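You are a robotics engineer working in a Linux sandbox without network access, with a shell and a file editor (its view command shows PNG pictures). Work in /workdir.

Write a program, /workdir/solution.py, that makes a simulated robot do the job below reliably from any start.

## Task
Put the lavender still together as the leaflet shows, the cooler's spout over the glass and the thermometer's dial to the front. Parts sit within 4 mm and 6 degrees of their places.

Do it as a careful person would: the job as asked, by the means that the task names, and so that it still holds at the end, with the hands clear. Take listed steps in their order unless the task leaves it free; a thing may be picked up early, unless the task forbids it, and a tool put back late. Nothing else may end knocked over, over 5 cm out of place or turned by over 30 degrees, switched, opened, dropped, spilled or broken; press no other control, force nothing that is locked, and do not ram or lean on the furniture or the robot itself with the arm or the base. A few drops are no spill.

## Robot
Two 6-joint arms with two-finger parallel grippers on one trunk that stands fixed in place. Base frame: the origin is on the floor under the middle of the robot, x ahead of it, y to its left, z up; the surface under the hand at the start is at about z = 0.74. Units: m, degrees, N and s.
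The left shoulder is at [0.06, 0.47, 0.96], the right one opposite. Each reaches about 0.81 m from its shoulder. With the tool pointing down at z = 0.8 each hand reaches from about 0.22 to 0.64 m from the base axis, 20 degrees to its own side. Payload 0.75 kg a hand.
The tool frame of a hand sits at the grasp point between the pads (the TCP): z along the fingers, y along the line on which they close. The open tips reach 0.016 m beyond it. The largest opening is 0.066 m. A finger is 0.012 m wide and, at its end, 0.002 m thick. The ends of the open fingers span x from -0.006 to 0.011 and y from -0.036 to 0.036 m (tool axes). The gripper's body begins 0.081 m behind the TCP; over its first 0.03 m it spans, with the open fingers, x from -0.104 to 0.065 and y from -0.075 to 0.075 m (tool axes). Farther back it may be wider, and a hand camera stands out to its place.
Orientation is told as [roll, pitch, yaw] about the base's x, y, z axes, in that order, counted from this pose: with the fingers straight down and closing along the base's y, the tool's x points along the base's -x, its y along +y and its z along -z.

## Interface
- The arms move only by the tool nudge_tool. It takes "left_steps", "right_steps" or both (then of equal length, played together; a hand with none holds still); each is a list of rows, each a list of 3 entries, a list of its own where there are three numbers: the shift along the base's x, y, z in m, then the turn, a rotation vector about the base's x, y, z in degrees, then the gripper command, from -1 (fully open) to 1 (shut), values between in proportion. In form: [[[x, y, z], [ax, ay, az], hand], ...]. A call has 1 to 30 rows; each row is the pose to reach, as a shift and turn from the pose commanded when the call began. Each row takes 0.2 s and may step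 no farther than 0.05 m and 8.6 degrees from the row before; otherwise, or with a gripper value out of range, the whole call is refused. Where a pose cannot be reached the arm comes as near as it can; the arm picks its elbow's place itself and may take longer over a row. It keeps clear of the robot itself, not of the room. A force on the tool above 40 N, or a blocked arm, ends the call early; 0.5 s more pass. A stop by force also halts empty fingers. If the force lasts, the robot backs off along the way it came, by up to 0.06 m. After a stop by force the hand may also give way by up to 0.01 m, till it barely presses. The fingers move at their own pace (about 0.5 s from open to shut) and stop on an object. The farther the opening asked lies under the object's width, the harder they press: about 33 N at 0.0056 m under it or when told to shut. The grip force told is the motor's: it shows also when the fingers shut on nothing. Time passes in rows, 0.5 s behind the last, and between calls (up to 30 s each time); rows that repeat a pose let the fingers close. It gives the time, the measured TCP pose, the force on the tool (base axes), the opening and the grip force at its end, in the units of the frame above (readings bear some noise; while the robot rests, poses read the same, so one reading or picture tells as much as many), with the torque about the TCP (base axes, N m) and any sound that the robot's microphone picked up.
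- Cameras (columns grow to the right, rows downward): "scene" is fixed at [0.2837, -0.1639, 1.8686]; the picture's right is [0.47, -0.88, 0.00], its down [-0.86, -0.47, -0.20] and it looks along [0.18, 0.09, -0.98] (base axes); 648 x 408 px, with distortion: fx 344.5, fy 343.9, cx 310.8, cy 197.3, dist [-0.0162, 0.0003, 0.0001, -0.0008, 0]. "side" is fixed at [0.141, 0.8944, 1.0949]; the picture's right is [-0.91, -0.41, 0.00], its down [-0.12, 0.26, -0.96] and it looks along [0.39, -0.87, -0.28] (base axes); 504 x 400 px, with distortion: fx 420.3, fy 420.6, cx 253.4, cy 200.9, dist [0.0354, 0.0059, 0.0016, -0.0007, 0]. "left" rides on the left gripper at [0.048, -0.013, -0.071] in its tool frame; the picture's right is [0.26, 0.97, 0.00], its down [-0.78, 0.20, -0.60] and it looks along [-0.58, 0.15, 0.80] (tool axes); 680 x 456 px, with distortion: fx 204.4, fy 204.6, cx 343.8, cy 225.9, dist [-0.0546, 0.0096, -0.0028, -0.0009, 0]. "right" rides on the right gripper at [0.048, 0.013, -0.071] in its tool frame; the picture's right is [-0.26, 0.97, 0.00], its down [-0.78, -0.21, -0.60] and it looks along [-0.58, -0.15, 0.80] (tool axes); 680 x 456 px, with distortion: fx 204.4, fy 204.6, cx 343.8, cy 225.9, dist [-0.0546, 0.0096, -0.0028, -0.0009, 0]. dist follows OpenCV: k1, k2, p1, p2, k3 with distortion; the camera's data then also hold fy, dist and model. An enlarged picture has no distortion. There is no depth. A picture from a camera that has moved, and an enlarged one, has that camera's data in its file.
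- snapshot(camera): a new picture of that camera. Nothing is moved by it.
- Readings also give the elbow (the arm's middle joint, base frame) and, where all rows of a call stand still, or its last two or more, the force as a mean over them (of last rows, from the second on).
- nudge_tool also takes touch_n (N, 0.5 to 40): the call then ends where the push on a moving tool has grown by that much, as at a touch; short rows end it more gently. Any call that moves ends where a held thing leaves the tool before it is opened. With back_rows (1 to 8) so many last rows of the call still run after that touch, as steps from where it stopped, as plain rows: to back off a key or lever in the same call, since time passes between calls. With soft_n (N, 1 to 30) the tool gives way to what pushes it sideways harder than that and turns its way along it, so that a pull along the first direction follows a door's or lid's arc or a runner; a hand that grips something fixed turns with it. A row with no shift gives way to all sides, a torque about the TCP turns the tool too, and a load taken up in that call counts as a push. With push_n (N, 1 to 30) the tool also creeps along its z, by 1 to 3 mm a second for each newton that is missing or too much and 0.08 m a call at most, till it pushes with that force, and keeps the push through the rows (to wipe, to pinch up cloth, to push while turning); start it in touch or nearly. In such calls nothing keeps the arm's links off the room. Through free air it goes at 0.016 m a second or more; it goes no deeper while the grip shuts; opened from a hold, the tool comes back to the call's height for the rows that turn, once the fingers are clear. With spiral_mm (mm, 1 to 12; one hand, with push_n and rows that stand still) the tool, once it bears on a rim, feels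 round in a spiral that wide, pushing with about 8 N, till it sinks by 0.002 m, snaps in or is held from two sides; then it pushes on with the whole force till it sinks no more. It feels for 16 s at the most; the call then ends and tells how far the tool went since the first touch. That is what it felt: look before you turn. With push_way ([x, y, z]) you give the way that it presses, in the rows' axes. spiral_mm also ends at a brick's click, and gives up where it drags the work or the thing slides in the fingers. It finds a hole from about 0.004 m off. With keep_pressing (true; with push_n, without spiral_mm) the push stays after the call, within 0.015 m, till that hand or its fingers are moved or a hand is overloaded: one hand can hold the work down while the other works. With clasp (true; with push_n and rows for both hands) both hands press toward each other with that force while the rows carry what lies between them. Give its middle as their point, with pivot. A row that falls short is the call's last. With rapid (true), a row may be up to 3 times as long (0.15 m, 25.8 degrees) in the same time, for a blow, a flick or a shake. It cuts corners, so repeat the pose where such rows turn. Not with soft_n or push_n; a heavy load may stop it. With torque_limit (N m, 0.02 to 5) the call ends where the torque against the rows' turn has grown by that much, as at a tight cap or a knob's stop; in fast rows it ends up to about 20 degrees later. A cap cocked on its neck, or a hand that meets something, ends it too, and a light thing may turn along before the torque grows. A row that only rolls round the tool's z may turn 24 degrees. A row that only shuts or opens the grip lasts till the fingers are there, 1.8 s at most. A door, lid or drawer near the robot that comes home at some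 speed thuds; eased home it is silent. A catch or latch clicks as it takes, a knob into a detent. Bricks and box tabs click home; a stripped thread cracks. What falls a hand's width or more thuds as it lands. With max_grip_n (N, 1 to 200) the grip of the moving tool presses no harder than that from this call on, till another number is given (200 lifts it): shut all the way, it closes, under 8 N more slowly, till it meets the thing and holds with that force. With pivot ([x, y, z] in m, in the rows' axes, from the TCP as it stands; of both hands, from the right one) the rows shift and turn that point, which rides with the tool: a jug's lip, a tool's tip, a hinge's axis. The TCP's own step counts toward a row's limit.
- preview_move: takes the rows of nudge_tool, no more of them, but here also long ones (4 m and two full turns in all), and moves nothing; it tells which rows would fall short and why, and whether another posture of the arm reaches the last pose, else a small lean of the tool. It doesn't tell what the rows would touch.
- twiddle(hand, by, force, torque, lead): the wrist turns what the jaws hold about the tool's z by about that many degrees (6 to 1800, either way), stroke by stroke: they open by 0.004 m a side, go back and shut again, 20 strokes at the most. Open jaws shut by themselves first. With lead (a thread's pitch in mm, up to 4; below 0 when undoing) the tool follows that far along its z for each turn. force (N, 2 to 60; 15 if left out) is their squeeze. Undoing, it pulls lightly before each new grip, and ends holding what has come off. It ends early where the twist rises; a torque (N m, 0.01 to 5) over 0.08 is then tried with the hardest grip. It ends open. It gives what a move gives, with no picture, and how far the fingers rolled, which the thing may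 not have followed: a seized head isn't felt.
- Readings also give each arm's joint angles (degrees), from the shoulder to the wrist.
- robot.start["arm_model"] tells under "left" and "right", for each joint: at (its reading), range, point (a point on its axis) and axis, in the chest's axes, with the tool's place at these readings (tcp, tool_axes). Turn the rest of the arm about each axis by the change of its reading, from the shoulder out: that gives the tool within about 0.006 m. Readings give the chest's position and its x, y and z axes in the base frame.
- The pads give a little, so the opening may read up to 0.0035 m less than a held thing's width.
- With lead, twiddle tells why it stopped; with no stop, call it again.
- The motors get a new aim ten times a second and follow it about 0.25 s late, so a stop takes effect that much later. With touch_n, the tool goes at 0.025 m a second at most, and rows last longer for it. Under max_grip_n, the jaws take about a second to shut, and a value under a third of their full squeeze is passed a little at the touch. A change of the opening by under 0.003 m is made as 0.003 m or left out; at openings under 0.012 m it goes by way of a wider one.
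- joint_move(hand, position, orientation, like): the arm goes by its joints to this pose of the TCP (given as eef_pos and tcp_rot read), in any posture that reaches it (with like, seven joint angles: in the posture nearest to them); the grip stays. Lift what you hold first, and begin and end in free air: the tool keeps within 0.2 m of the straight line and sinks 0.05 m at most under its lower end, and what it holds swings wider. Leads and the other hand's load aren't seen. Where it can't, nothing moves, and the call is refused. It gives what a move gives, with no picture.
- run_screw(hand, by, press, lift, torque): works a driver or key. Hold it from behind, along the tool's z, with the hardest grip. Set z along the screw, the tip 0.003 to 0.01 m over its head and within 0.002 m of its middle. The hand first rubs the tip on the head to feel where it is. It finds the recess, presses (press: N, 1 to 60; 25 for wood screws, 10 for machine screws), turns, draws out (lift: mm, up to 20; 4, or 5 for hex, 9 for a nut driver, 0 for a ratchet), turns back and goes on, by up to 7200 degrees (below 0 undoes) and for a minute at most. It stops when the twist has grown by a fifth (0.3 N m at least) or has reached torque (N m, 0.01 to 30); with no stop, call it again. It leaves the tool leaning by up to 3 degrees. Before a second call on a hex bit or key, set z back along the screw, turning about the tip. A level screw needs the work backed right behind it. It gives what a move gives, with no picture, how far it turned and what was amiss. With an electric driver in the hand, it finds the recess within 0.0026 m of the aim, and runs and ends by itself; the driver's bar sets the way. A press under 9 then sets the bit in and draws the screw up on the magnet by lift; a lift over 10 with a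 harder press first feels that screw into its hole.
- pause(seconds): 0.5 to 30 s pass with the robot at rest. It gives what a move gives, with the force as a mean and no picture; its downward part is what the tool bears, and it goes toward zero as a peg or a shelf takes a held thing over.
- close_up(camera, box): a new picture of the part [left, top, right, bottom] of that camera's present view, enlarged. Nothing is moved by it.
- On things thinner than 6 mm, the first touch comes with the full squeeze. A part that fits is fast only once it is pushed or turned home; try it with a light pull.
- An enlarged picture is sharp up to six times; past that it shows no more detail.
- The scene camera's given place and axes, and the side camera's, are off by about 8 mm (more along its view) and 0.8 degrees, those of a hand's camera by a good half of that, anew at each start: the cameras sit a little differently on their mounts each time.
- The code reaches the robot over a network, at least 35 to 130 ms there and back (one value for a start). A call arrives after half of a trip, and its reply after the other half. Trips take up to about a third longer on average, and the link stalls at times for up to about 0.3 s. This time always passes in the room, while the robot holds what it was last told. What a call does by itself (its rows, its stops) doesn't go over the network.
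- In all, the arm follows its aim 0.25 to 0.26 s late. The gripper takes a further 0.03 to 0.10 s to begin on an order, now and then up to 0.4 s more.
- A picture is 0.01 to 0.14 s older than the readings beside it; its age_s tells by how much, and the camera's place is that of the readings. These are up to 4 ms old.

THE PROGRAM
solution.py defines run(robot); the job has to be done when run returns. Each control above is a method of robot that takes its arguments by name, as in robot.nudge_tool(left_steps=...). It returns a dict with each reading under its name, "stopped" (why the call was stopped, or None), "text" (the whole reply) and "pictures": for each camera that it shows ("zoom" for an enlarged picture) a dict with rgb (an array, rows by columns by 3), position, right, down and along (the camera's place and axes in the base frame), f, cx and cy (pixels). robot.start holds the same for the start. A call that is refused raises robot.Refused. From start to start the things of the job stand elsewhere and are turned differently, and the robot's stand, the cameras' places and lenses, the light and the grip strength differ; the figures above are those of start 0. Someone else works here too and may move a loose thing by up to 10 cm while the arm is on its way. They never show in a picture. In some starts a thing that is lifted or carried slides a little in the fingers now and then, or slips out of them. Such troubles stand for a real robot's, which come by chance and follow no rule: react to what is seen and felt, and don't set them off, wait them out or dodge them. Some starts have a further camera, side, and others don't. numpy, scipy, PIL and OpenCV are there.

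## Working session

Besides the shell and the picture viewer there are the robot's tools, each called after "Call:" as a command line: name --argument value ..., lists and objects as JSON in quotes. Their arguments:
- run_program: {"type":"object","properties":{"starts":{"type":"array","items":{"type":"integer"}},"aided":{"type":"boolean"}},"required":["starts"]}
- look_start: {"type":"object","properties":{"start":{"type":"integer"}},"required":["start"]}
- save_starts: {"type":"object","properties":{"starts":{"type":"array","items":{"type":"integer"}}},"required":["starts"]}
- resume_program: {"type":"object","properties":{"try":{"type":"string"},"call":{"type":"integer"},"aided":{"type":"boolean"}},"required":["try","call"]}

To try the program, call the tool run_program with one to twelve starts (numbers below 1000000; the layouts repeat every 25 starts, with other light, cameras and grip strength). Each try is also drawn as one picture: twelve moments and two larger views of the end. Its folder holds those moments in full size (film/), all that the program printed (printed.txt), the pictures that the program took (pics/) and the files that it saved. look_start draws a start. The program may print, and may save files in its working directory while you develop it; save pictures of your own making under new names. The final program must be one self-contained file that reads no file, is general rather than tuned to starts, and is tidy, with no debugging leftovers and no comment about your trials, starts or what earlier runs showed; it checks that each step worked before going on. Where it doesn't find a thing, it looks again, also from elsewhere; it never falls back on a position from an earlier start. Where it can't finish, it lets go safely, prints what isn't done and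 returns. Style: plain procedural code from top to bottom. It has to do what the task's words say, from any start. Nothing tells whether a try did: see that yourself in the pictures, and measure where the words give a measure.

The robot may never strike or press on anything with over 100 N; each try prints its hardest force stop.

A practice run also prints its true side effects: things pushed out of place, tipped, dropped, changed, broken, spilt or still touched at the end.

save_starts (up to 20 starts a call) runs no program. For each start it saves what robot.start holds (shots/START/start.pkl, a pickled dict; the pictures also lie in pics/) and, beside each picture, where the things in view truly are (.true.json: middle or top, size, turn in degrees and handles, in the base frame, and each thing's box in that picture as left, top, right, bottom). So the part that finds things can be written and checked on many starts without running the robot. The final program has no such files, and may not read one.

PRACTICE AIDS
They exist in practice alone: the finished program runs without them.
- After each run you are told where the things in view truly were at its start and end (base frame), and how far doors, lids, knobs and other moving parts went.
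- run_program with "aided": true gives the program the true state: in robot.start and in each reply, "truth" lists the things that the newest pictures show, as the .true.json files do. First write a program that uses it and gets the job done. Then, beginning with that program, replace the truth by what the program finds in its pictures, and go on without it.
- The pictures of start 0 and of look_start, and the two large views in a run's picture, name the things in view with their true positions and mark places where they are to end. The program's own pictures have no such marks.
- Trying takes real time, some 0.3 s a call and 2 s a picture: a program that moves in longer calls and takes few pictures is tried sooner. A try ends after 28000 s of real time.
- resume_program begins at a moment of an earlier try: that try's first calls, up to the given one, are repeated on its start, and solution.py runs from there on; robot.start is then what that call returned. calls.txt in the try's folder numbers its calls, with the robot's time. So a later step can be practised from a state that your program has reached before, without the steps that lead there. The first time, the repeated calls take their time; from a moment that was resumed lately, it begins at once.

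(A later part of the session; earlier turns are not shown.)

```bash
cd /workdir; cat src/75_look.py src/80_handle.py
```

```text
# ---------------------------------------------------------------- looking

GOOD_FIT, POOR_FIT, UNLIKELY = 0.45, 0.3, 0.05
ON_REST = {"pipe": frame(), "dial": frame((0, 0.046, 0))}
SEARCH_ORDER = ["board", "rest", "pot", "bucket", "dome", "stove", "pedestal", "coil", "column", "burner", "sieve",
                "glass"]
VIEWS = [(0.4, 0.12, 1.05, -25, 5), (0.4, 0.32, 1.0, 10, 15), (0.52, 0.25, 1.0, -70, 25), (0.45, 0.1, 0.97, -10, 20)]


def picture_of(job, camera, around=None):
    """A new picture; an enlarged one of the given points, where they are in view."""
    picture = None
    if around is not None:
        lens = job["lenses"][camera]
        local = apply(inverse(pose_of(job["belief"], camera + " camera")), around)
        pixels, size = project(lens, local), np.array(lens["rgb"].shape[1::-1])
        half = max(*(np.ptp(pixels, axis=0) / size / 2 * 1.15), 1 / 12) * size
        low = np.clip((pixels.min(0) + pixels.max(0)) / 2 - half, 0, np.maximum(size - 2 * half, 0))
        if half[0] < 0.45 * size[0] and local[:, 2].min() > 0.02:
            box = np.r_[low, low + 2 * half].astype(int).tolist()
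            picture = job["robot"].close_up(camera=camera, box=box)["pictures"]["zoom"]
    picture = picture or job["robot"].snapshot(camera=camera)["pictures"][camera]
    if camera not in job["colours"]:
        job["colours"][camera] = colour_table(colour_cast(job["lenses"][camera]))
    return prepare(dict(picture, camera=camera), job["colours"][camera])


def surroundings(belief, names, margin):
    points = cloud_of(belief, names)[::10]
    return np.r_[points - (margin, 0, 0), points + (margin, 0, 0), points - (0, margin, 0), points + (0, margin, 0)]


def overview(job):
    corners = [(x, y, TABLE) for x in WORK_AREA[:, 0] for y in WORK_AREA[:, 1]]
    return picture_of(job, "scene", np.array(corners))


def fit_of(fits, names):
    """How well the named things fit a picture, taken together."""
    counts, qualities = np.array([fits.get(name, (0, 0)) for name in names]).T
    return counts @ qualities / (counts.sum() + 2)


def resting_attitudes(name):
    """The poses in which a part can lie on the table when it has fallen over, with its middle over the origin."""
    mesh = MESHES[name]
    centre = mesh["areas"] @ mesh["centres"] / mesh["areas"].sum()
    hull = ConvexHull(mesh["points"] - centre)
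    normals, heights = hull.equations[:, :3], -hull.equations[:, 3]
    rocked = unit(normals[:, None] + np.array(list(product((-0.25, 0, 0.25), repeat=3))))
    balanced = (heights[:, None] * normals @ normals.T - heights).max(1) < 0.0005
    stable = np.flatnonzero(balanced & ((rocked @ hull.points[hull.vertices].T).max(-1).min(1) > heights - 0.0006))
    told_by = slice(0, 3) if name in ("pipe", "dial") else slice(2, 3)
    downs, attitudes = [-UP] * (name not in ("pipe", "dial")), []
    for k in stable[np.argsort(heights[stable])]:
        down = normals[k]
        if all(np.abs(down - other)[told_by].max() > 0.25 for other in downs):
            axes = Rotation.align_vectors([-UP], [down])[0].as_matrix()
            downs.append(down)
            attitudes.append(frame(heights[k] * UP - axes @ centre, axes))
    return attitudes


def attitudes_of(name, fallen):
    """The poses about the origin in which to look for a thing."""
    yaws = frame(axes=about("z", np.arange(0, 360, 10 if name in ("board", "rest", "pipe") else 20) * DEG))
    if name in ("board", "rest"):
        return list(yaws @ frame(-middle_of(name, np.eye(4)) * (1, 1, 0)))
    attitudes = [] if name in ("pipe", "dial") else [frame()]
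    for attitude in resting_attitudes(name) if fallen else []:
        attitudes += [attitude] if attitude[2, 2] < -0.99 else list(yaws @ attitude)
    return attitudes


def with_riders(belief, names):
    """The belief with the named parts at their places on the pipe rest."""
    for name in names:
        belief = with_frame(belief, name, ON_REST[name], spread((0.6, 0.6, 0.2), (0.4, 0.4, 4 if name == "dial" else 0.3)), "rest")
    return belief


def sockets_of(job, name):
    """The poses off the table in which a part that was let go may have come to rest."""
    sockets = [seat_of(job, name).pose] if name in STEPS and STEPS[name][0] in job["done"] + ["board"] else []
    if name in ON_REST and "rest" in job["belief"]["value"]:
        sockets.append(pose_of(job["belief"], "rest") @ ON_REST[name])
    return sockets


def find(job, name, picture, area):
    """Searches a picture for a thing and checks the likeliest places closely; tells whether it was found."""
    names, fallen = [name] + job["on rest"] * (name == "rest"), name in job["touched"]
    belief, poses = without(job["belief"], *names), sockets_of(job, name) if fallen else []
    for _, pose in best_places(belief, picture, name, attitudes_of(name, fallen), area):
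        pose = on_ground(belief, picture, name, pose)
        alike = [other for other in poses if (other[2, 2] > 0.99) == (pose[2, 2] > 0.99)]
        if len(alike) < (4 if pose[2, 2] > 0.99 else 8) and not overlaps(belief, name, pose) \
                and all(np.abs(pose - other).max() > 0.025 for other in alike):
            poses.append(pose)
    guesses, best = [], GOOD_FIT
    for pose in poses:
        trial, fits = fitted(with_riders(with_sighting(belief, picture, name, pose), names[1:]), picture, names)
        guesses.append((fit_of(fits, names) - UNLIKELY * (pose[2, 2] < 0.99), trial))
    for _, trial in sorted(guesses, key=lambda guess: -guess[0])[:2 + 2 * fallen]:
        close = picture_of(job, picture["camera"], surroundings(trial, [name], 0.03))
        trial, fits = fitted(loosened(trial, name, spread((1.5, 1.5, 0), 0)), close, names)
        upright = pose_of(trial, name)[2, 2] > 0.9
        if name in ("pot", "bucket", "stove", "coil") or name == "dial" and upright:
            trial = loosened(best_turned(trial, close, name), name, spread(0, (0, 0, 4)))
            trial, fits = fitted(trial, close, names)
        if fit_of(fits, names) - UNLIKELY * (not upright) > best:
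            job["belief"], best = trial, fit_of(fits, names) - UNLIKELY * (not upright)
    return best > GOOD_FIT


def sought(belief, picture, name, wider):
    """Lays a thing on a picture, both close to where it is believed to be and as far off as the wider belief allows."""
    names = with_load(belief, name)
    near, far = fitted(belief, picture, names), fitted(wider, picture, names)
    return far if fit_of(far[1], names) > max(fit_of(near[1], names) + 0.04, POOR_FIT) else near


def look(job, camera, name=None, slack=None, around=None):
    """Learns from a new picture, in which the named thing may be off by about slack; tells how each thing fits."""
    picture, belief = picture_of(job, camera, around), job["belief"]
    others = [other for other in things_in(belief) if other not in with_load(belief, name)]
    trial, fits = fitted(belief, picture, others)
    sound = [other for other in fits if fits[other][1] > POOR_FIT]
    belief = trial if len(sound) == len(fits) else fitted(belief, picture, sound)[0]
    if name:
        held = name in job["held"].values()
        pivot = pose_of(belief, belief["parent"][name]) @ frame(PAD) if held else \
            frame(middle_of(name, pose_of(belief, name)))
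        trial, fit = sought(loosened(belief, name, slack / 6, pivot), picture, name, loosened(belief, name, slack, pivot))
        belief = trial if fit_of(fit, with_load(belief, name)) > POOR_FIT else belief
        fits.update(fit)
    job["belief"] = belief
    return picture, fits


def go_to_view(job, hand, view):
    x, y, z, azimuth, tilt = view
    side = 1 if hand == "left" else -1
    travel(job, hand, joints_for(hand, frame((x, side * y, z), aimed(side * azimuth * DEG, tilt * DEG))))


def get_to_know(job, hand):
    """Looks at the table from a few sides, to learn how this arm and its camera differ from their readings."""
    for view, opening in zip(VIEWS, (0.066, 0.02, 0.04, 0.066)):
        job["opening"][hand] = opening
        go_to_view(job, hand, view)
        picture = picture_of(job, hand)
        job["belief"] = fitted(job["belief"], picture, [f"{hand} finger {side}" for side in FINGER_MESHES])[0]
        job["belief"] = fitted(job["belief"], picture, things_in(job["belief"]))[0]
    park(job, hand)


def missing(job):
    return [name for name in SEARCH_ORDER + ["pipe", "dial"]
            if name not in job["belief"]["value"] and name not in job["on rest"]]


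def area_around(point, radius):
    return np.clip([point[:2] - radius, point[:2] + radius], *WORK_AREA)


def search(job, picture, area=WORK_AREA):
    for name in missing(job):
        find(job, name, picture, area)
    clouds = [cloud_of(job["belief"], [name]) for name in things_in(job["belief"])]
    job["leaflet"] = max([job["leaflet"]] + [cloud[:, 0].max() + 0.02 for cloud in clouds if cloud[:, 1].mean() > 0.1])


def go_to_see(job, point):
    """Brings the camera that gets there best near to a point; tells which one that is."""
    axes = aimed(np.arange(-90, 91, 30) * DEG, 10 * DEG)
    backs = np.array([0.17, 0.24, 0.31])[:, None]
    tools = frame(point - backs[..., None] * (axes @ (-0.4, 0, 0.92)), axes)
    costs = np.array([station_cost(job, hand, room_without(job, None), tools, FULL_OPENING, 0, 0) + 15 * backs
                      for hand in HANDS])
    side, *choice = np.unravel_index(costs.argmin(), costs.shape)
    travel(job, HANDS[side], joints_to_reach(job["belief"], HANDS[side], tools[tuple(choice)]))
    return HANDS[side]


def read_coil(job):
    """Tries the coil at every turn against the views of both parked hands, for its windings look much alike."""
    for hand in HANDS:
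        park(job, hand)
    pictures = [look(job, camera, around=surroundings(job["belief"], ["coil"], 0.03))[0] for camera in HANDS]
    trials = []
    for angle in np.arange(0, 360, 20) * DEG:
        trial, quality = loosened(with_turn(job["belief"], "coil", angle), "coil", spread((1, 1, 0), (0, 0, 10))), 0
        for picture in pictures:
            trial, fits = fitted(trial, picture, ["coil"])
            quality += fit_of(fits, ["coil"])
        trials.append((quality, trial))
    quality, trial = max(trials, key=lambda entry: entry[0])
    if quality > GOOD_FIT:
        job["belief"] = loosened(trial, "coil", spread(0, (0, 0, 5)))


def search_with_hands(job):
    """Looks for what the scene camera does not show from one place after another."""
    for hand in HANDS:
        for x, y, _, azimuth, tilt in VIEWS:
            if missing(job):
                go_to_view(job, hand, (x - 0.07, y, 1.14, azimuth, tilt + 10))
                search(job, look(job, hand)[0], area_around(pose_of(job["belief"], hand + " tool")[:3, 3], 0.3))
        park(job, hand)
    if missing(job):
        raise Mishap("could not find the " + " and the ".join(missing(job)))


def take_stock(job):
    """Checks from above that the loose things are where they were, and looks for those that are not."""
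    picture = overview(job)
    for name in things_in(job["belief"]):
        if name != "board" and name not in job["done"] + job["on rest"]:
            names = with_load(job["belief"], name)
            fits = fitted(loosened(job["belief"], name, spread((1.5, 1.5, 0), 0)), picture, names)[1]
            if fit_of(fits, names) < POOR_FIT + 0.05 and sum(count for count, _ in fits.values()) > 15:
                forget(job, name)
    lost = missing(job)
    if not lost:
        return
    for hand in HANDS:
        park(job, hand)
    search(job, overview(job))
    for name in lost:
        if name in job["touched"] and name not in missing(job):
            place = middle_of(name, pose_of(job["belief"], name))
            hand = go_to_see(job, place)
            find(job, name, look(job, hand)[0], area_around(place, 0.04))
            park(job, hand)
    search_with_hands(job)


# ---------------------------------------------------------------- taking and placing

# Each part in the leaflet's order: what it stands on, where on that (mm), and the lifts (mm) from which it goes in
# and at which it is clear of all.
STEPS = {
    "burner": ("board", (18, 85, 16), 10, 25),
    "glass": ("board", (-44, -85, 16), 10, 25),
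    "stove": ("board", (18, 85, 16), 10, 58),
    "pedestal": ("board", (18, -85, 16), 10, 25),
    "pot": ("stove", (0, 0, 50), 12, 28),
    "bucket": ("pedestal", (0, 0, 69), 11, 28),
    "column": ("pot", (0, 0, 80), 12, 28),
    "coil": ("bucket", (0, 0, 10), 10, 90),
    "sieve": ("column", (0, 0, 9), 45, 58),
    "dome": ("column", (0, 0, 42), 12, 42),
    "pipe": ("dome", (0, 0, -14.6), 15, 30),
    "dial": ("pipe", (0, 0, 93.6), 24, 38),
}
WEIGHTS = {"burner": 0.9, "glass": 0.6, "stove": 0.6, "pedestal": 0.6, "pot": 1.6, "bucket": 1.1, "column": 0.6,
           "coil": 1.0, "sieve": 0.4, "dome": 0.8, "pipe": 0.6, "dial": 0.3, "rest": 1.4}
BACK = 0.05
ASIDES = [(0, 0), (0, 0), (1.5, 0), (-0.75, 1.3), (-0.75, -1.3)]
SHOVED, SLID, SETTLED = spread((6, 6, 0), (0, 0, 5)), spread((5, 1, 5), (3, 8, 3)), spread(2.5, 3)


def seat_of(job, name):
    """Where a part belongs, going by where the part under it stands."""
    support, place, entry, clear = STEPS[name]
    belief = job["belief"]
    pose = frame(apply(pose_of(belief, support), np.array(place) * MM), pose_of(belief, "board")[:3, :3])
    if name == "pipe":
        head, tail = apply(pose_of(belief, "dome"), (0, 0, 0.0857)), apply(pose_of(belief, "coil"), (0, 0, 0.105))
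        axes = about("z", np.arctan2(tail[0] - head[0], head[1] - tail[1]))
        pose = frame((*(head + tail)[:2] / 2, pose[2, 3]), axes) @ frame((0, 0.085, 0))
    return Stop(pose, support, entry, clear)


def feet_of(name):
    """The points of a part that have to find their seat."""
    return np.array({"pipe": [(0, 0, 92), (0, -170, 18)], "dial": [(0, 0, 20)]}.get(name, [(0, 0, 0)])) * MM


def is_seated(job, name):
    error = inverse(seat_of(job, name).pose) @ pose_of(job["belief"], name)
    marks = np.r_[feet_of(name), [np.array(GRIPS[name][0].centre) * MM]]
    miss = apply(error, marks) - marks
    yaw = 0 if name in ROUND + ("coil",) else wrap(yaw_of(error), 2 * np.pi / ALIKE_TURNS.get(name, 1))
    return np.linalg.norm(miss[:, :2], axis=1).max() < 0.0035 and np.abs(miss[:, 2]).max() < 0.003 \
        and error[2, 2] > np.cos(4.5 * DEG) and abs(yaw) < 4.5 * DEG


def tool_of(job, hand):
    return pose_of(job["belief"], hand + " tool")


def look_at(job, hand, name, slack):
    """Finds a part again with the hand's camera; the other hand's camera helps with the slender ones."""
    for wider in (1, 2.5):
        fits = look(job, hand, name, wider * slack)[1]
        if fit_of(fits, with_load(job["belief"], name)) > POOR_FIT + 0.05:
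            break
    else:
        if not job["held"][hand]:
            forget(job, name)
        raise Mishap(f"the {name} is not where it should be")
    if name in ("sieve", "dial") and np.linalg.norm((pose_of(job["belief"], name) - seat_of(job, name).pose)[:2, 3]) < 0.03:
        look(job, HANDS[hand == "left"], name, slack / 3, surroundings(job["belief"], [name, STEPS[name][0]], 0.01))


def take(job, name, move):
    hand = move.hand
    park(job, HANDS[hand == "left"])
    job["opening"][hand] = move.grip.opening * MM
    tool = move.start.pose @ move.grasp
    travel(job, hand, joints_to_reach(job["belief"], hand, shifted(tool, way_out(tool) * BACK)))
    for back in (0.028, 0, 0):
        look_at(job, hand, name, SHOVED if name not in job["touched"] else np.maximum(SHOVED, SETTLED))
        if np.abs(pose_of(job["belief"], name) - move.start.pose)[:3].max() > 0.15:
            return False
        tool = pose_of(job["belief"], name) @ move.grasp
        goal = shifted(tool, way_out(tool) * back)
        if np.linalg.norm(goal[:3, 3] - tool_of(job, hand)[:3, 3]) > 0.006:
            glide(job, hand, goal)
        settle(job, hand, goal, [PAD], 0.002 if back else 0.001, 0.004 if back else 0.0013)
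    job["touched"].add(name)
    set_opening(job, hand, 0)
    if not -min(0.005, 0.7 * move.grip.width * MM) < job["belief"]["width"][hand] - move.grip.width * MM < 0.004:
        raise Mishap(f"the fingers did not close on the {name}")
    job["on rest"] = [other for other in job["on rest"] if other != name]
    belief = fastened(job["belief"], name, hand + " tool")
    job["belief"] = loosened(belief, name, spread(1, 1.5), tool_of(job, hand) @ frame(PAD))
    job["held"][hand], job["load"][hand] = name, WEIGHTS[name]
    job["move"], job["grip width"] = move, belief["width"][hand]
    glide(job, hand, shifted(tool_of(job, hand), UP * move.start.clear * MM))
    look_at(job, hand, name, SLID)
    return True


def tool_for(job, name, stop, lift):
    """The tool's pose that holds the part this many millimetres over its stop, as things are now believed to stand."""
    pose = stop.pose
    if stop.support:
        seat = seat_of(job, name).pose
        pose = seat @ frame(axes=about("z", np.round(yaw_of(inverse(seat) @ pose) / (10 * DEG)) * 10 * DEG))
    return shifted(pose, np.r_[stop.aside, lift] * MM) @ inverse(job["belief"]["value"][name])


def bring_to(job, hand, name, stop, lift, sideways, upright):
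    feet, goal = apply(job["belief"]["value"][name], feet_of(name)), tool_for(job, name, stop, lift)
    aside, above = miss_of(job, hand, goal, feet)
    if max(aside, abs(above)) > 0.005:
        glide(job, hand, goal)
    settle(job, hand, goal, feet, sideways, upright)


def lower(job, hand, name, stop):
    """Lowers the held part from just over its stop; tells whether it went all the way down."""
    feet = apply(job["belief"]["value"][name], feet_of(name))
    for lift in np.linspace(stop.entry, -1.5, 2 + stop.entry // 20)[1:]:
        glide(job, hand, tool_for(job, name, stop, lift), 0.004)
        if miss_of(job, hand, tool_for(job, name, stop, lift), feet)[1] > 0.007:
            break
    else:
        settle(job, hand, tool_for(job, name, stop, -1), feet, 0.003, 0.002, 2)
    look(job, hand, name, SLID)
    feet = apply(job["belief"]["value"][name], feet_of(name))
    return miss_of(job, hand, tool_for(job, name, stop, 0), feet)[1] < 0.0025


def let_go(job, hand, opening):
    name = job["held"][hand]
    if name:
        job["belief"] = loosened(fastened(job["belief"], name, None), name, spread(0.7, (0.7, 0.7, 3)))
    job["held"][hand], job["load"][hand] = None, 0
    set_opening(job, hand, opening)
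    job["trim"][hand] = np.zeros(6)
    glide(job, hand, shifted(tool_of(job, hand), way_out(tool_of(job, hand)) * BACK))


def put(job, name, move, stop):
    hand = move.hand
    travel(job, hand, joints_to_reach(job["belief"], hand, tool_for(job, name, stop, stop.clear + 5)))
    for aside in ASIDES:
        stop = stop._replace(aside=aside)
        look_at(job, hand, name, SLID)
        bring_to(job, hand, name, stop, stop.clear, 0.002, 0.004)
        for _ in range(2):
            look_at(job, hand, name, SLID)
            bring_to(job, hand, name, stop, stop.entry, 0.0008 if stop.support else 0.003, 0.002)
        if lower(job, hand, name, stop):
            let_go(job, hand, move.grip.opening * MM)
            look_at(job, hand, name, SETTLED)
            return
        job["trim"][hand] = np.zeros(6)
        glide(job, hand, shifted(tool_of(job, hand), UP * stop.clear * MM))
        if stop.support:
            job["belief"] = loosened(job["belief"], stop.support, spread((1, 1, 0.3), 0.2))
    raise Mishap(f"the {name} does not go down")


def set_down(job, hand):
    """Lowers the held part, wherever it is, till it stands on something, and lets go of it."""
    name, start = job["held"][hand], tool_of(job, hand)
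    for depth in np.arange(0.008, start[2, 3] - TABLE, 0.008):
        glide(job, hand, shifted(start, -UP * depth))
        if tool_of(job, hand)[2, 3] > start[2, 3] - depth + 0.006:
            break
    let_go(job, hand, job["move"].grip.opening * MM)
    forget(job, name)
```

```bash
cd /workdir; cat src/85_job.py src/90_run.py dev/hooks.py dev/base.py dev/seg.sh dev/relook.py
```

```text
# ---------------------------------------------------------------- the job

STAGE = frame((-0.165, -0.06, 0))
COMFORTABLE = 2.5
MOST_MOVES, MOST_MISHAPS = 45, 12
RESTING_AREAS = [(np.arange(0.4, 0.61, 0.04), side * np.arange(0.24, 0.45, 0.04)) for side in (-1, 1)] \
    + [(np.arange(0.31, 0.36, 0.02), np.arange(-0.1, 0.11, 0.04))]


def on_table(name, pose):
    return Stop(pose, None, 8, 14 if name == "rest" else 35)


def standing(job, name):
    """The stop at which a part is now."""
    pose = pose_of(job["belief"], name)
    stop = on_table(name, pose)
    if name in STEPS and STEPS[name][0] in job["done"] + ["board"] \
            and np.linalg.norm((pose - seat_of(job, name).pose)[:2, 3]) < 0.03:
        return stop._replace(clear=max(stop.clear, STEPS[name][3]))
    return stop


def best_move(job, name, goal):
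    """The best move of a thing to a stop for which there is a clear way, or None."""
    belief = job["belief"]
    for move in moves_between(job, name, standing(job, name), goal)[:15]:
        ends = [joints_to_reach(belief, move.hand, shifted(stop.pose, UP * stop.clear * MM) @ move.grasp)
                for stop in (move.start, move.goal)]
        if best_way(job, move.hand, *ends, name, move.grasp) is not None:
            return move
    return None


def resting_places(job, name):
    """Stops at which a part may be put down to be taken anew: free parts of the table, or the seat with a wrong turn."""
    room, seat = room_without(job, name), seat_of(job, name)
    yaws = frame(axes=about("z", np.arange(0, 360, 40) * DEG))
    attitudes = [] if name in ("pipe", "dial") else [frame()] if name in ROUND else list(yaws)
    if not is_upright(job["belief"], name):
        attitudes += [yaw @ attitude for attitude in resting_attitudes(name) for yaw in yaws
                      if attitude[2, 2] > -0.9 and (name != "dial" or abs(attitude[2, 0]) > 0.9)]
    stops = [seat._replace(pose=seat.pose @ yaw) for yaw in yaws[1:] if name == "dial"]
    for area in RESTING_AREAS:
        spots = np.array([(x, y, TABLE) for x, y in product(*area)])
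        free = room[0].query(spots + UP * 0.02)[0].clip(0, 0.12) - 0.1 * np.linalg.norm(spots - spots.mean(0), axis=1)
        poses = [shifted(attitude, spots[free.argmax()]) for attitude in attitudes]
        stops += [on_table(name, pose) for pose in poses if room[0].query(apply(pose, CLOUDS[name][::5]))[0].min() > 0.015]
    return stops


def next_move(job, name):
    """A move to the part's seat, or else the first of the moves that get it there by way of the table."""
    direct = best_move(job, name, seat_of(job, name))
    if direct and direct.cost < COMFORTABLE:
        return direct
    stops = [standing(job, name)] + resting_places(job, name) + [seat_of(job, name)]
    hops = np.full((len(stops), len(stops)), np.inf)
    for _, _, _, alike, costs in grasp_costs(job, name, stops):
        costs = costs.reshape(len(stops), alike, -1).min(1)
        hops = np.minimum(hops, [0.8 + (row + costs).min(1) for row in costs])
    hops[0, -1] = 0.8 + direct.cost if direct else np.inf
    hops[:, 1:-1] += [5 * (stop.pose[2, 2] < 0.9) for stop in stops[1:-1]]
    to_go = np.r_[np.full(len(stops) - 1, np.inf), 0]
    for _ in range(3):
        to_go[1:] = np.minimum(to_go, (hops + to_go).min(1))[1:]
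    total = hops[0] + to_go
    moves = (best_move(job, name, stops[k]) for k in np.argsort(total)[:6] if np.isfinite(total[k]))
    return next((move for move in moves if move), None)


def carry_out(job, name, move):
    if move is None:
        raise Mishap(f"there is no way to move the {name}")
    if take(job, name, move):
        put(job, name, move, move.goal)


def rest_is_at(job, pose):
    return np.abs(pose_of(job["belief"], "rest") - pose)[:3, 3].max() < 0.02


def advance(job, name):
    """Makes the next move that brings a part nearer to its seat."""
    stage = pose_of(job["belief"], "board") @ STAGE
    if name == "dial" and name in job["on rest"] and not rest_is_at(job, stage):
        move = best_move(job, "rest", on_table("rest", stage))
        if move:
            job["rest's place"] = move.start.pose if "rest" not in job["touched"] else job["rest's place"]
            return carry_out(job, "rest", move)
    if name == "coil" and is_upright(job["belief"], name) and pose_of(job["belief"], name)[2, 3] < TABLE + 0.03:
        read_coil(job)
    if not is_seated(job, name):
        carry_out(job, name, next_move(job, name))
    if is_seated(job, name):
        job["done"].append(name)


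def free_hands(job):
    """After a mishap, puts back what a hand holds and takes both hands out of the way."""
    for hand in HANDS:
        if job["held"][hand]:
            try:
                put(job, job["held"][hand], job["move"], job["move"].start)
            except Mishap:
                if job["held"][hand]:
                    set_down(job, hand)
        elif not is_parked(job, hand):
            let_go(job, hand, max(job["opening"][hand], min(job["belief"]["width"][hand] + 0.02, FULL_OPENING)))
        park(job, hand)


def work_left(job):
    """The parts that are not yet seated, and the pipe rest while it is out of its place."""
    astray = "rest" in job["touched"] and ("rest" in missing(job) or not rest_is_at(job, job["rest's place"]))
    return [name for name in STEPS if name not in job["done"]] + ["rest"] * astray


def work(job):
    """Goes on with the job from wherever it stands, till it is done or something goes wrong."""
    if not job["command"]:
        for hand in HANDS:
            jump(job, hand, parked_joints(hand))
        search(job, overview(job))
        for hand in HANDS[::-1]:
            get_to_know(job, hand)
    free_hands(job)
    take_stock(job)
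    while work_left(job) and job["moves"] < MOST_MOVES:
        name = work_left(job)[0]
        job["moves"] += 1
        if name == "rest":
            carry_out(job, name, best_move(job, name, on_table(name, job["rest's place"])))
        else:
            advance(job, name)
        take_stock(job)
    free_hands(job)


def run(robot):
    lenses = robot.start["pictures"]
    job = {"robot": robot, "lenses": lenses, "colours": {}, "belief": first_belief(lenses), "leaflet": 0.7,
           "command": {}, "trim": dict.fromkeys(HANDS, np.zeros(6)), "load": dict.fromkeys(HANDS, 0),
           "opening": dict.fromkeys(HANDS, FULL_OPENING), "held": dict.fromkeys(HANDS),
           "on rest": list(ON_REST), "touched": set(), "done": [], "moves": 0}
    take_in(job, robot.start)
    for attempt in range(MOST_MISHAPS + 2):
        try:
            (work if attempt < MOST_MISHAPS else free_hands)(job)
            break
        except (Mishap, robot.Refused) as mishap:
            print("Mishap:", mishap)
    print("Not in place: " + ", ".join(work_left(job)) if work_left(job) else "The still is put together.")


# ======== dev hooks
import time as _time, pickle as _pickle, builtins as _bi
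_LOG=open('log.txt','w')
def _p(*a,**k): _bi.print(*a,file=_LOG,flush=True)
np.set_printoptions(suppress=True, precision=1, linewidth=200)
_TN={'spirit burner':'burner','stove ring':'stove','still pot':'pot','still column':'column','lavender sieve':'sieve','onion dome':'dome','catch glass':'glass','cooler pedestal':'pedestal','cooler bucket':'bucket','cooling coil':'coil','swan neck pipe':'pipe','dial thermometer':'dial','pipe rest':'rest'}
_D={'calls':0,'pics':0,'truth':{},'looks':[],'job':None,'t0':_time.time(),'servo':[],'reply':None}
class _Robot:
    def __init__(s,r): s._r=r;s.start=r.start;s.Refused=r.Refused
    def __getattr__(s,k):
        f=getattr(s._r,k)
        def g(**a):
            r=f(**a);_D['calls']+=1
            if r.get('pictures'): _D['pics']+=1
            elif 't' in r: _D['reply']=r
            for t in r.get('truth') or []: _D['truth'][_TN.get(t['name'],t['name'])]=dict(t,call=_D['calls'])
            if r.get('stopped'): _p('   STOPPED',k,r['stopped'],'|',r['text'][:80].replace('\n',' '))
            return r
        return g
def _wrap(name,after=None,before=None):
    f=globals()[name]
    def g(*a,**k):
        s=before(*a,**k) if before else None
        r=f(*a,**k)
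        if after: after(r,s,*a,**k)
        return r
    globals()[name]=g
def _head(tag):
    def b(job,*a,**k):
        _D['job']=job
        _p('[%d %.0fs] %s'%(_D['calls'],_time.time()-_D['t0'],tag),*[x for x in a if isinstance(x,str)])
        if tag=='take':
            n,x=a;f=lambda t:'az%d t%d r%d'%(np.arctan2(t[1,2],t[0,2])/DEG,np.arccos(-t[2,2])/DEG,np.arcsin(t[2,1])/DEG)
            _p('   plan',x.hand,'%.1f'%x.cost,f(x.start.pose@x.grasp),'->',f(x.goal.pose@x.grasp),x.goal.support,x.goal.pose[:3,3]/MM)
        if tag in('take','put'): _D['name']=a[0]
    return b
def _vs_truth(job,n):
    t=_D['truth'].get(n);p=pose_of(job['belief'],n)
    s='%s at %s tilt %.1f yaw %.0f'%(n,(p[:3,3]-(0,0,TABLE))/MM,np.arccos(min(1,p[2,2]))/DEG,yaw_of(p)/DEG)
    if t and t['call']==_D['calls']:
        c=apply(p,np.array({'bucket':(-10.5,0,42.5),'pipe':(0,-85,80),'dial':(0,0,48.4),'rest':(0,-67.5,50)}.get(n,(0,0,CLOUDS[n][:,2].max()/2/MM)))*MM)
        s+=' | est-true %s foot %.0f tilt %s yaw %s'%((c-t['centre'])/MM,(t['foot_top_z'][0]-TABLE)/MM,t['tilt'],t['yaw']+90)
    return s
def _look_b(job,camera,*a,**k): return job['belief']
def _look_a(r,b0,job,camera,*a,**k):
    P,fits=r;n=_D.get('name');b=job['belief']
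    s='   look%d %s '%(_D['pics'],camera)+' '.join('%s%d:%d'%(m[:3],v[0],v[1]*100) for m,v in fits.items())
    if camera in HANDS: s+=' | tool %s'%((pose_of(b,camera+' tool')-pose_of(b0,camera+' tool'))[:3,3]/MM)
    if n in b['value']:
        if n in job['held'].values() and n in b0['value']:
            d=b['value'][n]@inverse(b0['value'][n]);s+=' inhand %s %s'%((apply(d,PAD)-PAD)/MM,turn_of(d[:3,:3])/DEG)
        s+='\n       '+_vs_truth(job,n)
    _p(s,flush=True)
    _D['looks'].append((_D['pics'],{k:v for k,v in P.items() if k not in('rgb','smooth','table','maps')},dict(b0,cov=b0['cov'].astype('f')),dict(b,cov=None),dict(job['held']),n,dict(_D['truth'])))
def _settle_b(job,hand,goal,points,*a,**k): return _D['calls'],miss_of(job,hand,goal,points)
def _settle_a(r,s,job,hand,goal,points,*a,**k):
    m=miss_of(job,hand,goal,points)
    _p('   settle %d: %.1f,%.1f -> %.1f,%.1f'%(_D['calls']-s[0],s[1][0]/MM,s[1][1]/MM,m[0]/MM,m[1]/MM),'' if r else 'FAIL','trim',np.round(job['trim'][hand]/DEG,2).tolist())
def _glide_a(r,s,job,hand,goal,*a,**k):
    _p('   glide miss',(pose_of(job['belief'],hand+' tool')-goal)[:3,3]/MM,'F',_D['reply'][hand+'_contact_force'])
def _play_a(r,s,job,hand,commands,**k):
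    _D['servo'].append((hand,job['held'][hand],np.array(commands)[-4:],job['belief']['joints'][hand],_D['reply'][hand+'_contact_force'],_D['calls']))
def _open_a(r,s,job,hand,o,**k): _p('   opening %.1f -> %.1f force %s'%(o/MM,job['belief']['width'][hand]/MM,_D['reply'][hand+'_gripper_force']))
def _find_a(r,s,job,n,*a,**k): _p('   find',n,r,_vs_truth(job,n) if r else '')
for _n in ('take_stock','get_to_know','take','put','free_hands','set_down','search_with_hands','go_to_see','resting_places','forget'): _wrap(_n,before=_head(_n))
_wrap('look',_look_a,_look_b);_wrap('settle',_settle_a,_settle_b);_wrap('glide',_glide_a);_wrap('set_opening',_open_a);_wrap('play',_play_a);_wrap('find',_find_a)
_wrap('read_coil',lambda r,s,job:_p('   read_coil',_vs_truth(job,'coil')));_wrap('lower',lambda r,s,*a:_p('   lower',r));_wrap('is_seated',lambda r,s,job,n:_p('   seated',n,r,(inverse(seat_of(job,n).pose)@pose_of(job['belief'],n))[:3,3]/MM))
class Mishap(Exception):
    def __init__(s,m): super().__init__(m);_p('   MISHAP',_D['calls'],m)
_run=run
def run(robot):
    try: _run(_Robot(robot))
    except Exception:
        import traceback;_p(traceback.format_exc());print(traceback.format_exc()[-400:])
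    print('END',_D['calls'],'calls',_D['pics'],'pics %.0fs cpu %.0fs'%(_time.time()-_D['t0'],_time.process_time()))
    _pickle.dump({'looks':_D['looks'],'servo':_D['servo'],'tints':{c:colour_cast(p) for c,p in robot.start['pictures'].items()}},open('log.pkl','wb'))
import os;os.environ["OPENBLAS_NUM_THREADS"]="1"
import pickle,glob,json,time,sys
for f in sorted(glob.glob('/workdir/src/[0-8]*.py')): exec(compile(open(f).read(),f,'exec'))
np.set_printoptions(suppress=True, precision=2, linewidth=200)
TN={'spirit burner':'burner','stove ring':'stove','still pot':'pot','still column':'column','lavender sieve':'sieve','onion dome':'dome','catch glass':'glass','cooler pedestal':'pedestal','cooler bucket':'bucket','cooling coil':'coil','swan neck pipe':'pipe','dial thermometer':'dial'}
def true_poses(truth):
    out={}
    for n,t in truth.items():
        if n not in TN: continue
        k=TN[n];R=about('z',(t['yaw']+90)*DEG)
        off={'bucket':(10.5,0,0),'pipe':(0,85,0)}.get(k,(0,0,0))
        p=np.array(t['centre'])+R@np.array(off)*MM;p[2]=TABLE
        out[k]=frame(p,R)
    if 'pipe' in out: out['rest']=out['pipe'].copy()
    return out
def draw(P,lines,scale=1,extra=None):
    im=cv2.resize(P['rgb'][...,::-1],None,fx=scale,fy=scale,interpolation=cv2.INTER_CUBIC).copy()
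    if lines is not None:
        for i,u in enumerate((lines['pixel']+0.5)*scale-0.5):
            col=(0,255,0) if extra is None or extra[i] else (255,0,255)
            cv2.circle(im,(int(round(u[0]*16)),int(round(u[1]*16))),12,col,-1,cv2.LINE_AA,4)
    return im
def sheet(ims,cols,path,size=None):
    if size: ims=[cv2.resize(i,size,interpolation=cv2.INTER_AREA) for i in ims]
    h=max(i.shape[0] for i in ims);w=max(i.shape[1] for i in ims)
    ims=[cv2.copyMakeBorder(i,0,h-i.shape[0],0,w-i.shape[1],0) for i in ims]
    ims+=[ims[0]*0]*(-len(ims)%cols)
    cv2.imwrite(path,np.vstack([np.hstack(ims[i:i+cols]) for i in range(0,len(ims),cols)]))
R0=np.diag([-1.,1,-1])
def read_tool(st,h): return frame(st[h+'_eef_pos'],Rotation.from_euler('xyz',st[h+'_tcp_rot'],degrees=True).as_matrix()@R0)
def warp(P,cam,c,u,v,w,h,s):
    a=(np.arange(w)-w/2)/s/1000;b=(h/2-np.arange(h))/s/1000
    X=np.array(c)+a[None,:,None]*np.array(u)+b[:,None,None]*np.array(v)
    U=project(P,apply(inverse(cam),X)).astype('f')
    return cv2.remap(P['rgb'][...,::-1],U[...,0],U[...,1],cv2.INTER_CUBIC)
def grid(im,s,step=10,c=(0,0),lab=2):
    h,w=im.shape[:2];o=im.copy();G=[(k,int(round(w/2+(k*step-c[0])*s)),int(round(h/2-(k*step-c[1])*s))) for k in range(-60,61)]
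    for k,x,y in G: cv2.line(o,(x,0),(x,h),(255,255,0),1);cv2.line(o,(0,y),(w,y),(255,255,0),1)
    o=cv2.addWeighted(o,0.25,im,0.75,0)
    for k,x,y in G:
        if k%lab==0: cv2.putText(o,str(k*step),(x-8,12),0,0.4,(0,0,255),1);cv2.putText(o,str(k*step),(0,y+4),0,0.4,(0,0,255),1)
    return o
def shot(s):
    st=pickle.load(open(f'/workdir/shots/{s}/start.pkl','rb'));tr={}
    for f in glob.glob(f'/workdir/shots/{s}/pics/*.true.json'):
        for t in json.load(open(f))['things']: tr[t['name']]=t
    return st,true_poses(tr)
#!/bin/bash
# seg.sh run from to [maxlines]
awk "/$2/{p=1} /$3/{if(p)exit} p" runs/$1/log.txt | grep -v "${G:-glide miss\|settle}" | sed 's/| tool \[[^]]*\]//; s/boa[0-9:]* //; s/res[0-9:]* //; s/bur[0-9:]* //; s/sto[0-9:]* //; s/  */ /g' | cut -c1-${W:-175} | head -${4:-60}
exec(open('/workdir/dev/base.py').read())
def load_looks(run):
    L=pickle.load(open(f'/workdir/runs/{run}/log.pkl','rb'));fs=sorted(f for f in glob.glob(f'/workdir/runs/{run}/pics/*.png') if not os.path.basename(f).startswith('000_'))
    tabs={};out={}
    for k,P,b0,b,held,n,truth in L['looks']: out[k]=dict(meta=P,b0=dict(b0,cov=b0['cov'].astype(float)),b=dict(b,cov=b0['cov'].astype(float)),held=held,name=n,truth=truth,file=fs[k-1],tint=L['tints'][P['camera']])
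    return out
_T={}
def pic_of(l):
    key=tuple(l['tint'])
    if key not in _T: _T[key]=colour_table(l['tint'])
    return prepare(dict(l['meta'],rgb=cv2.imread(l['file'])[...,::-1].copy()),_T[key])
def overlay(l,b=None,names=None,focus=None,size=(680,456),raw=False):
    P=pic_of(l);b=b or l['b'];lines=expected_lines(b,P,names or things_in(b),3)
    s=1;im=None
    if focus:
        u=lines['pixel'][lines['name']==focus];c=(u.min(0)+u.max(0))/2;h=max(np.ptp(u,axis=0)/size)*.75*np.array(size);s=size[0]/h[0]/2
        im=draw(P,None if raw else lines,s);x,y=((c-h)*s).astype(int)
        im=cv2.warpAffine(im,np.float32([[1,0,-x],[0,1,-y]]),size)
    return im if im is not None else draw(P,None if raw else lines)
if __name__=='__main__':
    L=load_looks(sys.argv[1]);focus=sys.argv[2] if sys.argv[2]!='-' else None
    sheet([overlay(L[int(k.rstrip('r'))],focus=focus,raw=k.endswith('r')) for k in sys.argv[3:]],2,'/workdir/v/a.png')
```

```bash
cd /workdir; dev/seg.sh 020_start27 "take coil" MISHAP 90; nproc; free -g
```

```text
[246 725s] take coil
 plan right 1.4 az94 t45 r0 -> az89 t45 r0 bucket [523.6 -85.9 835.6]
 look111 right gla15:42 ped12:58 sie82:53 coi108:72 
 coil at [ 359.6 -312.9 0.4] tilt 0.0 yaw 7 | est-true [-5.5 -0.9 0.9] foot 0 tilt 0 yaw 1.0
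 look112 right gla5:4 ped8:46 sie93:52 coi128:78 
 coil at [ 359.6 -312.9 0.4] tilt 0.0 yaw 7 | est-true [-5.4 -0.9 0.9] foot 0 tilt 0 yaw 1.0
 look113 right sie64:47 coi136:77 
 coil at [ 359.6 -313.2 0.4] tilt 0.0 yaw 8 | est-true [-5.4 -1.2 0.9] foot 0 tilt 0 yaw 1.0
 opening 0.0 -> 22.1 force 21.5
 look114 right gla9:41 ped12:50 sie92:55 coi86:72 inhand [ 0.7 -0.9 -0.8] [ 0.1 0.3 -0.5]
 coil at [ 357.6 -313.6 35.3] tilt 0.3 yaw 8 | est-true [-4.2 -0.7 1.8] foot 34 tilt 0 yaw 1.0
[256 748s] put coil
 look115 right gla12:15 pot53:66 buc16:67 col63:47 dom55:74 coi54:61 inhand [ 1.2 -0.7 0.2] [1.1 9.2 2.6]
 coil at [518.7 -70.3 195.3] tilt 9.5 yaw -1 | est-true [-6.5 6.3 3.1] foot 191 tilt 0 yaw -7.0
 look116 right pot61:70 buc21:35 col64:46 sie39:50 dom42:77 coi50:73 inhand [-0.4 0. 0.2] [-0.5 -0.9 0.6]
 coil at [524.6 -88.7 186.2] tilt 0.6 yaw -1 | est-true [-6.5 5.9 1.7] foot 179 tilt 10 yaw -7.0
 look117 right pot77:68 buc78:67 dom17:84 coi40:80 inhand [-0.2 -0. -0.1] [ 0.2 0.5 -0.7]
 coil at [523. -85.1 105.3] tilt 0.5 yaw 1 | est-true [-7.2 4.5 1.8] foot 99 tilt 7 yaw -6.0
 look118 right pot80:70 buc70:73 dom15:84 coi40:77 inhand [ 0.2 -0. 0.3] [-0. 0.3 -0.2]
 coil at [524. -78.8 100.8] tilt 1.6 yaw -0 | est-true [-8. 8.1 1.3] foot 95 tilt 9 yaw -8.0
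 lower False
 look119 right gla3:15 pot53:66 buc21:58 col70:53 sie31:49 dom61:76 coi50:61 inhand [-0.1 0. -0.2] [ 0.1 -0.8 0.2]
 coil at [524.1 -80.1 194. ] tilt 1.0 yaw -0 | est-true [-7.7 6.4 1.5] foot 187 tilt 9 yaw -8.0
 look120 right pot58:68 buc19:30 col61:47 sie34:51 dom53:77 coi49:66 inhand [-0. 0. -0.2] [ 0.1 -0.7 0.1]
 coil at [523.9 -86.7 189.1] tilt 0.5 yaw -0 | est-true [-7.2 5.8 1.6] foot 182 tilt 9 yaw -8.0
 look121 right pot77:69 buc78:67 dom17:84 coi40:77 inhand [-0. -0. -0.1] [ 0. 0.8 -0. ]
 coil at [522.6 -84.8 105.1] tilt 0.9 yaw -0 | est-true [-7.4 5.3 1.6] foot 99 tilt 7 yaw -9.0
 look122 right pot79:71 buc69:74 dom20:85 coi40:79 inhand [0.1 0.1 0.1] [-0. -0. 0.3]
 coil at [525. -82. 102.] tilt 1.1 yaw -0 | est-true [-7.7 6.3 1.5] foot 96 tilt 8 yaw -10.0
 lower False
 look123 right gla1:25 pot57:66 buc19:66 col75:50 sie32:49 dom60:76 coi50:63 inhand [-0.2 -0. 0.1] [ 0.1 -0.8 -0.2]
 coil at [525.5 -83.6 193.8] tilt 0.8 yaw 0 | est-true [-7.3 4.4 1.3] foot 187 tilt 8 yaw -9.0
 look124 right pot61:71 buc20:60 col64:45 sie28:45 dom53:77 coi49:67 inhand [-0.1 0. 0.1] [-0.3 -0.8 -0. ]
 coil at [525.7 -86.5 186.7] tilt 0.8 yaw -0 | est-true [-6.8 4. 1.1] foot 181 tilt 7 yaw -10.0
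 look125 right pot74:72 buc69:74 dom19:84 coi40:79 inhand [ 0.1 -0. 0. ] [0. 0.8 0.1]
 coil at [525.8 -84.2 106.1] tilt 0.9 yaw -0 | est-true [-7. 5.1 1.6] foot 101 tilt 6 yaw -10.0
 look126 right pot79:72 buc67:71 dom20:86 coi40:78 inhand [0.9 0.2 0.5] [-0.8 5. -0.5]
 coil at [527.5 -72. 102.1] tilt 6.0 yaw 0 | est-true [-6.2 10.8 1.3] foot 95 tilt 9 yaw -10.0
 lower False
 look127 right gla2:16 pot57:67 buc25:47 col73:50 sie23:48 dom62:75 coi48:70 inhand [-0.4 0.7 -3.1] [-0.8 -9.3 -0.2]
 coil at [529.3 -89.2 193.9] tilt 4.4 yaw -0 | est-true [-5.2 2. 3.2] foot 185 tilt 8 yaw -10.0
 look128 right gla6:6 pot58:69 buc16:54 col74:49 sie6:26 dom56:76 coi48:61 inhand [-0.1 -0.1 0.1] [ 0.2 -0.7 -0.3]
 coil at [525.3 -86.1 186. ] tilt 0.8 yaw 0 | est-true [-4.9 0.5 3.5] foot 180 tilt 4 yaw -10.0
 look129 right pot81:72 buc62:70 col27:71 dom30:85 coi40:73 inhand [ 0.5 -0.8 3. ] [0.6 9.1 1.7]
 coil at [522.4 -67.3 106.2] tilt 9.2 yaw -1 | est-true [-6.3 9.5 2. ] foot 101 tilt 3 yaw -10.0
 look130 right pot76:69 buc76:72 sie1:11 dom4:79 coi40:78 inhand [-0.3 0. -1.3] [-0.1 -0.1 -0.2]
 coil at [525.1 -82.1 102.3] tilt 1.1 yaw 0 | est-true [-6.7 6.2 1.7] foot 96 tilt 8 yaw -11.0
 lower False
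 look131 right pot57:65 buc16:73 col64:46 sie44:55 dom41:81 coi52:74 inhand [-0.2 0.5 -1. ] [-2.1 -4.1 -0.1]
 coil at [528.8 -89.7 195.6] tilt 4.6 yaw -1 | est-true [-5.1 1.4 2.9] foot 188 tilt 8 yaw -10.0
 look132 right pot60:69 buc20:56 col61:44 sie34:53 dom43:79 coi47:72 inhand [ 0.1 -0. -0.2] [ 0.1 0.2 -0.1]
 coil at [520.7 -87.6 183.5] tilt 0.2 yaw 0 | est-true [-4.4 1.2 4. ] foot 178 tilt 4 yaw -9.0
 look133 right pot73:71 buc78:67 dom14:85 coi40:81 inhand [ 0.2 -0.4 1. ] [-0.4 2.6 1.2]
 coil at [518.5 -84.3 105.5] tilt 2.8 yaw -1 | est-true [-6.3 4.1 2.9] foot 101 tilt 4 yaw -9.0
 look134 right pot74:68 buc78:73 dom8:82 coi38:79 inhand [0.7 0.4 0.3] [-0.5 3.1 -0.3]
 coil at [524.8 -77.5 102.7] tilt 4.0 yaw -0 | est-true [-5.2 8. 2.1] foot 96 tilt 7 yaw -9.0
 lower False
2
               total        used        free      shared  buff/cache   available
Mem:               3           0           3           0           0           3
Swap:              0           0           0
```

```bash
cd /workdir; for s in 26 27 28 29 31 32 34 35 37 38 43 47; do echo "== $s"; grep -A1 "take coil" runs/020_start$s/log.txt | grep plan | head -3; awk '/put coil/{p=1} /take sieve/{if(p)exit} p' runs/020_start$s/log.txt | grep "lower" | tr '\n' ' '; echo; done
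```

```text
== 26
   plan right 1.2 az-11 t30 r0 -> az19 t30 r0 bucket [525.9 -86.4 835.6]
   plan right 2.3 az142 t31 r10 -> az-40 t59 r0 None [ 520. -320.  740.]
   plan right 2.3 az141 t30 r9 -> az-40 t59 r0 None [ 520. -320.  740.]
   lower False    lower False    lower False    lower False    lower False    lower True    lower True    lower True 
== 27
   plan right 1.4 az94 t45 r0 -> az89 t45 r0 bucket [523.6 -85.9 835.6]
   plan right 1.4 az92 t44 r0 -> az89 t45 r0 bucket [522.5 -86.3 835.6]
   plan right 1.5 az89 t44 r0 -> az89 t45 r0 bucket [524.  -83.7 836.2]
   lower False    lower False    lower False    lower False    lower False    lower True    lower False    lower False    lower False    lower False    lower False    lower True    lower False    lower False    lower False    lower False    lower False    lower True    lower False    lower False    lower False    lower False    lower False    lower True    lower False    lower False    lower False    lower False    lower False    lower True    lower True 
== 28
   plan right 1.3 az57 t35 r0 -> az60 t35 r0 bucket [533.8 -82.6 835. ]
   plan right 0.4 az41 t36 r0 -> az40 t35 r0 bucket [534.  -82.1 835.4]
   plan right 0.4 az37 t34 r0 -> az40 t35 r0 bucket [533.2 -82.4 836. ]
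   lower True    lower False    lower True    lower True 
== 29
   plan right 1.1 az83 t35 r0 -> az59 t35 r0 bucket [532.7 -88.4 835.6]
   lower True 
== 31
   plan right 1.3 az103 t50 r0 -> az90 t49 r0 bucket [531.  -75.4 835.4]
   lower False    lower False    lower False    lower True 
== 32
   plan right 1.1 az65 t35 r0 -> az59 t35 r0 bucket [530.2 -85.2 835.2]
   lower False    lower True 
== 34
   plan right 1.8 az72 t50 r0 -> az90 t50 r0 bucket [534.4 -81.9 835.6]
   plan right 0.4 az42 t36 r1 -> az40 t35 r0 bucket [534.3 -81.6 835.7]
   lower True    lower True 
== 35
   plan right 1.3 az107 t40 r0 -> az79 t39 r0 bucket [528.3 -87.3 835.4]
   lower False    lower False    lower False    lower False    lower True 
== 37
   plan right 0.8 az61 t35 r0 -> az60 t34 r0 bucket [531.6 -73.9 835.3]
   lower True 
== 38
   plan right 1.2 az62 t35 r0 -> az59 t35 r0 bucket [523.2 -91.5 835.5]
   plan right 0.4 az40 t36 r0 -> az39 t35 r0 bucket [523.1 -90.9 835.6]
   lower True    lower False    lower True 
== 43
   plan right 2.1 az-17 t34 r0 -> az0 t35 r0 bucket [533.1 -88.5 835.4]
   lower True 
== 47
   plan right 1.2 az105 t45 r0 -> az79 t44 r0 bucket [533.5 -86.  835.7]
   plan right 1.3 az103 t50 r0 -> az89 t49 r0 bucket [530.6 -85.8 835.8]
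   plan right 1.3 az97 t50 r0 -> az89 t49 r0 bucket [529.  -85.3 836.1]
   lower False    lower False    lower False    lower False    lower False    lower False    lower False    lower False    lower False    lower False    lower False    lower False    lower False    lower False    lower False    lower True    lower False    lower False    lower False    lower False    lower False    lower True    lower False    lower False    lower False    lower False    lower False    lower True    lower False    lower False    lower False    lower False    lower False    lower True    lower False    lower False    lower False    lower False    lower False    lower True    lower False    lower False    lower True    lower False    lower True    lower True 
```

```bash
cd /workdir; python3 dev/relook.py 020_start27 - 114 115r 115 116 117r 117
```

```text
(no output)
```

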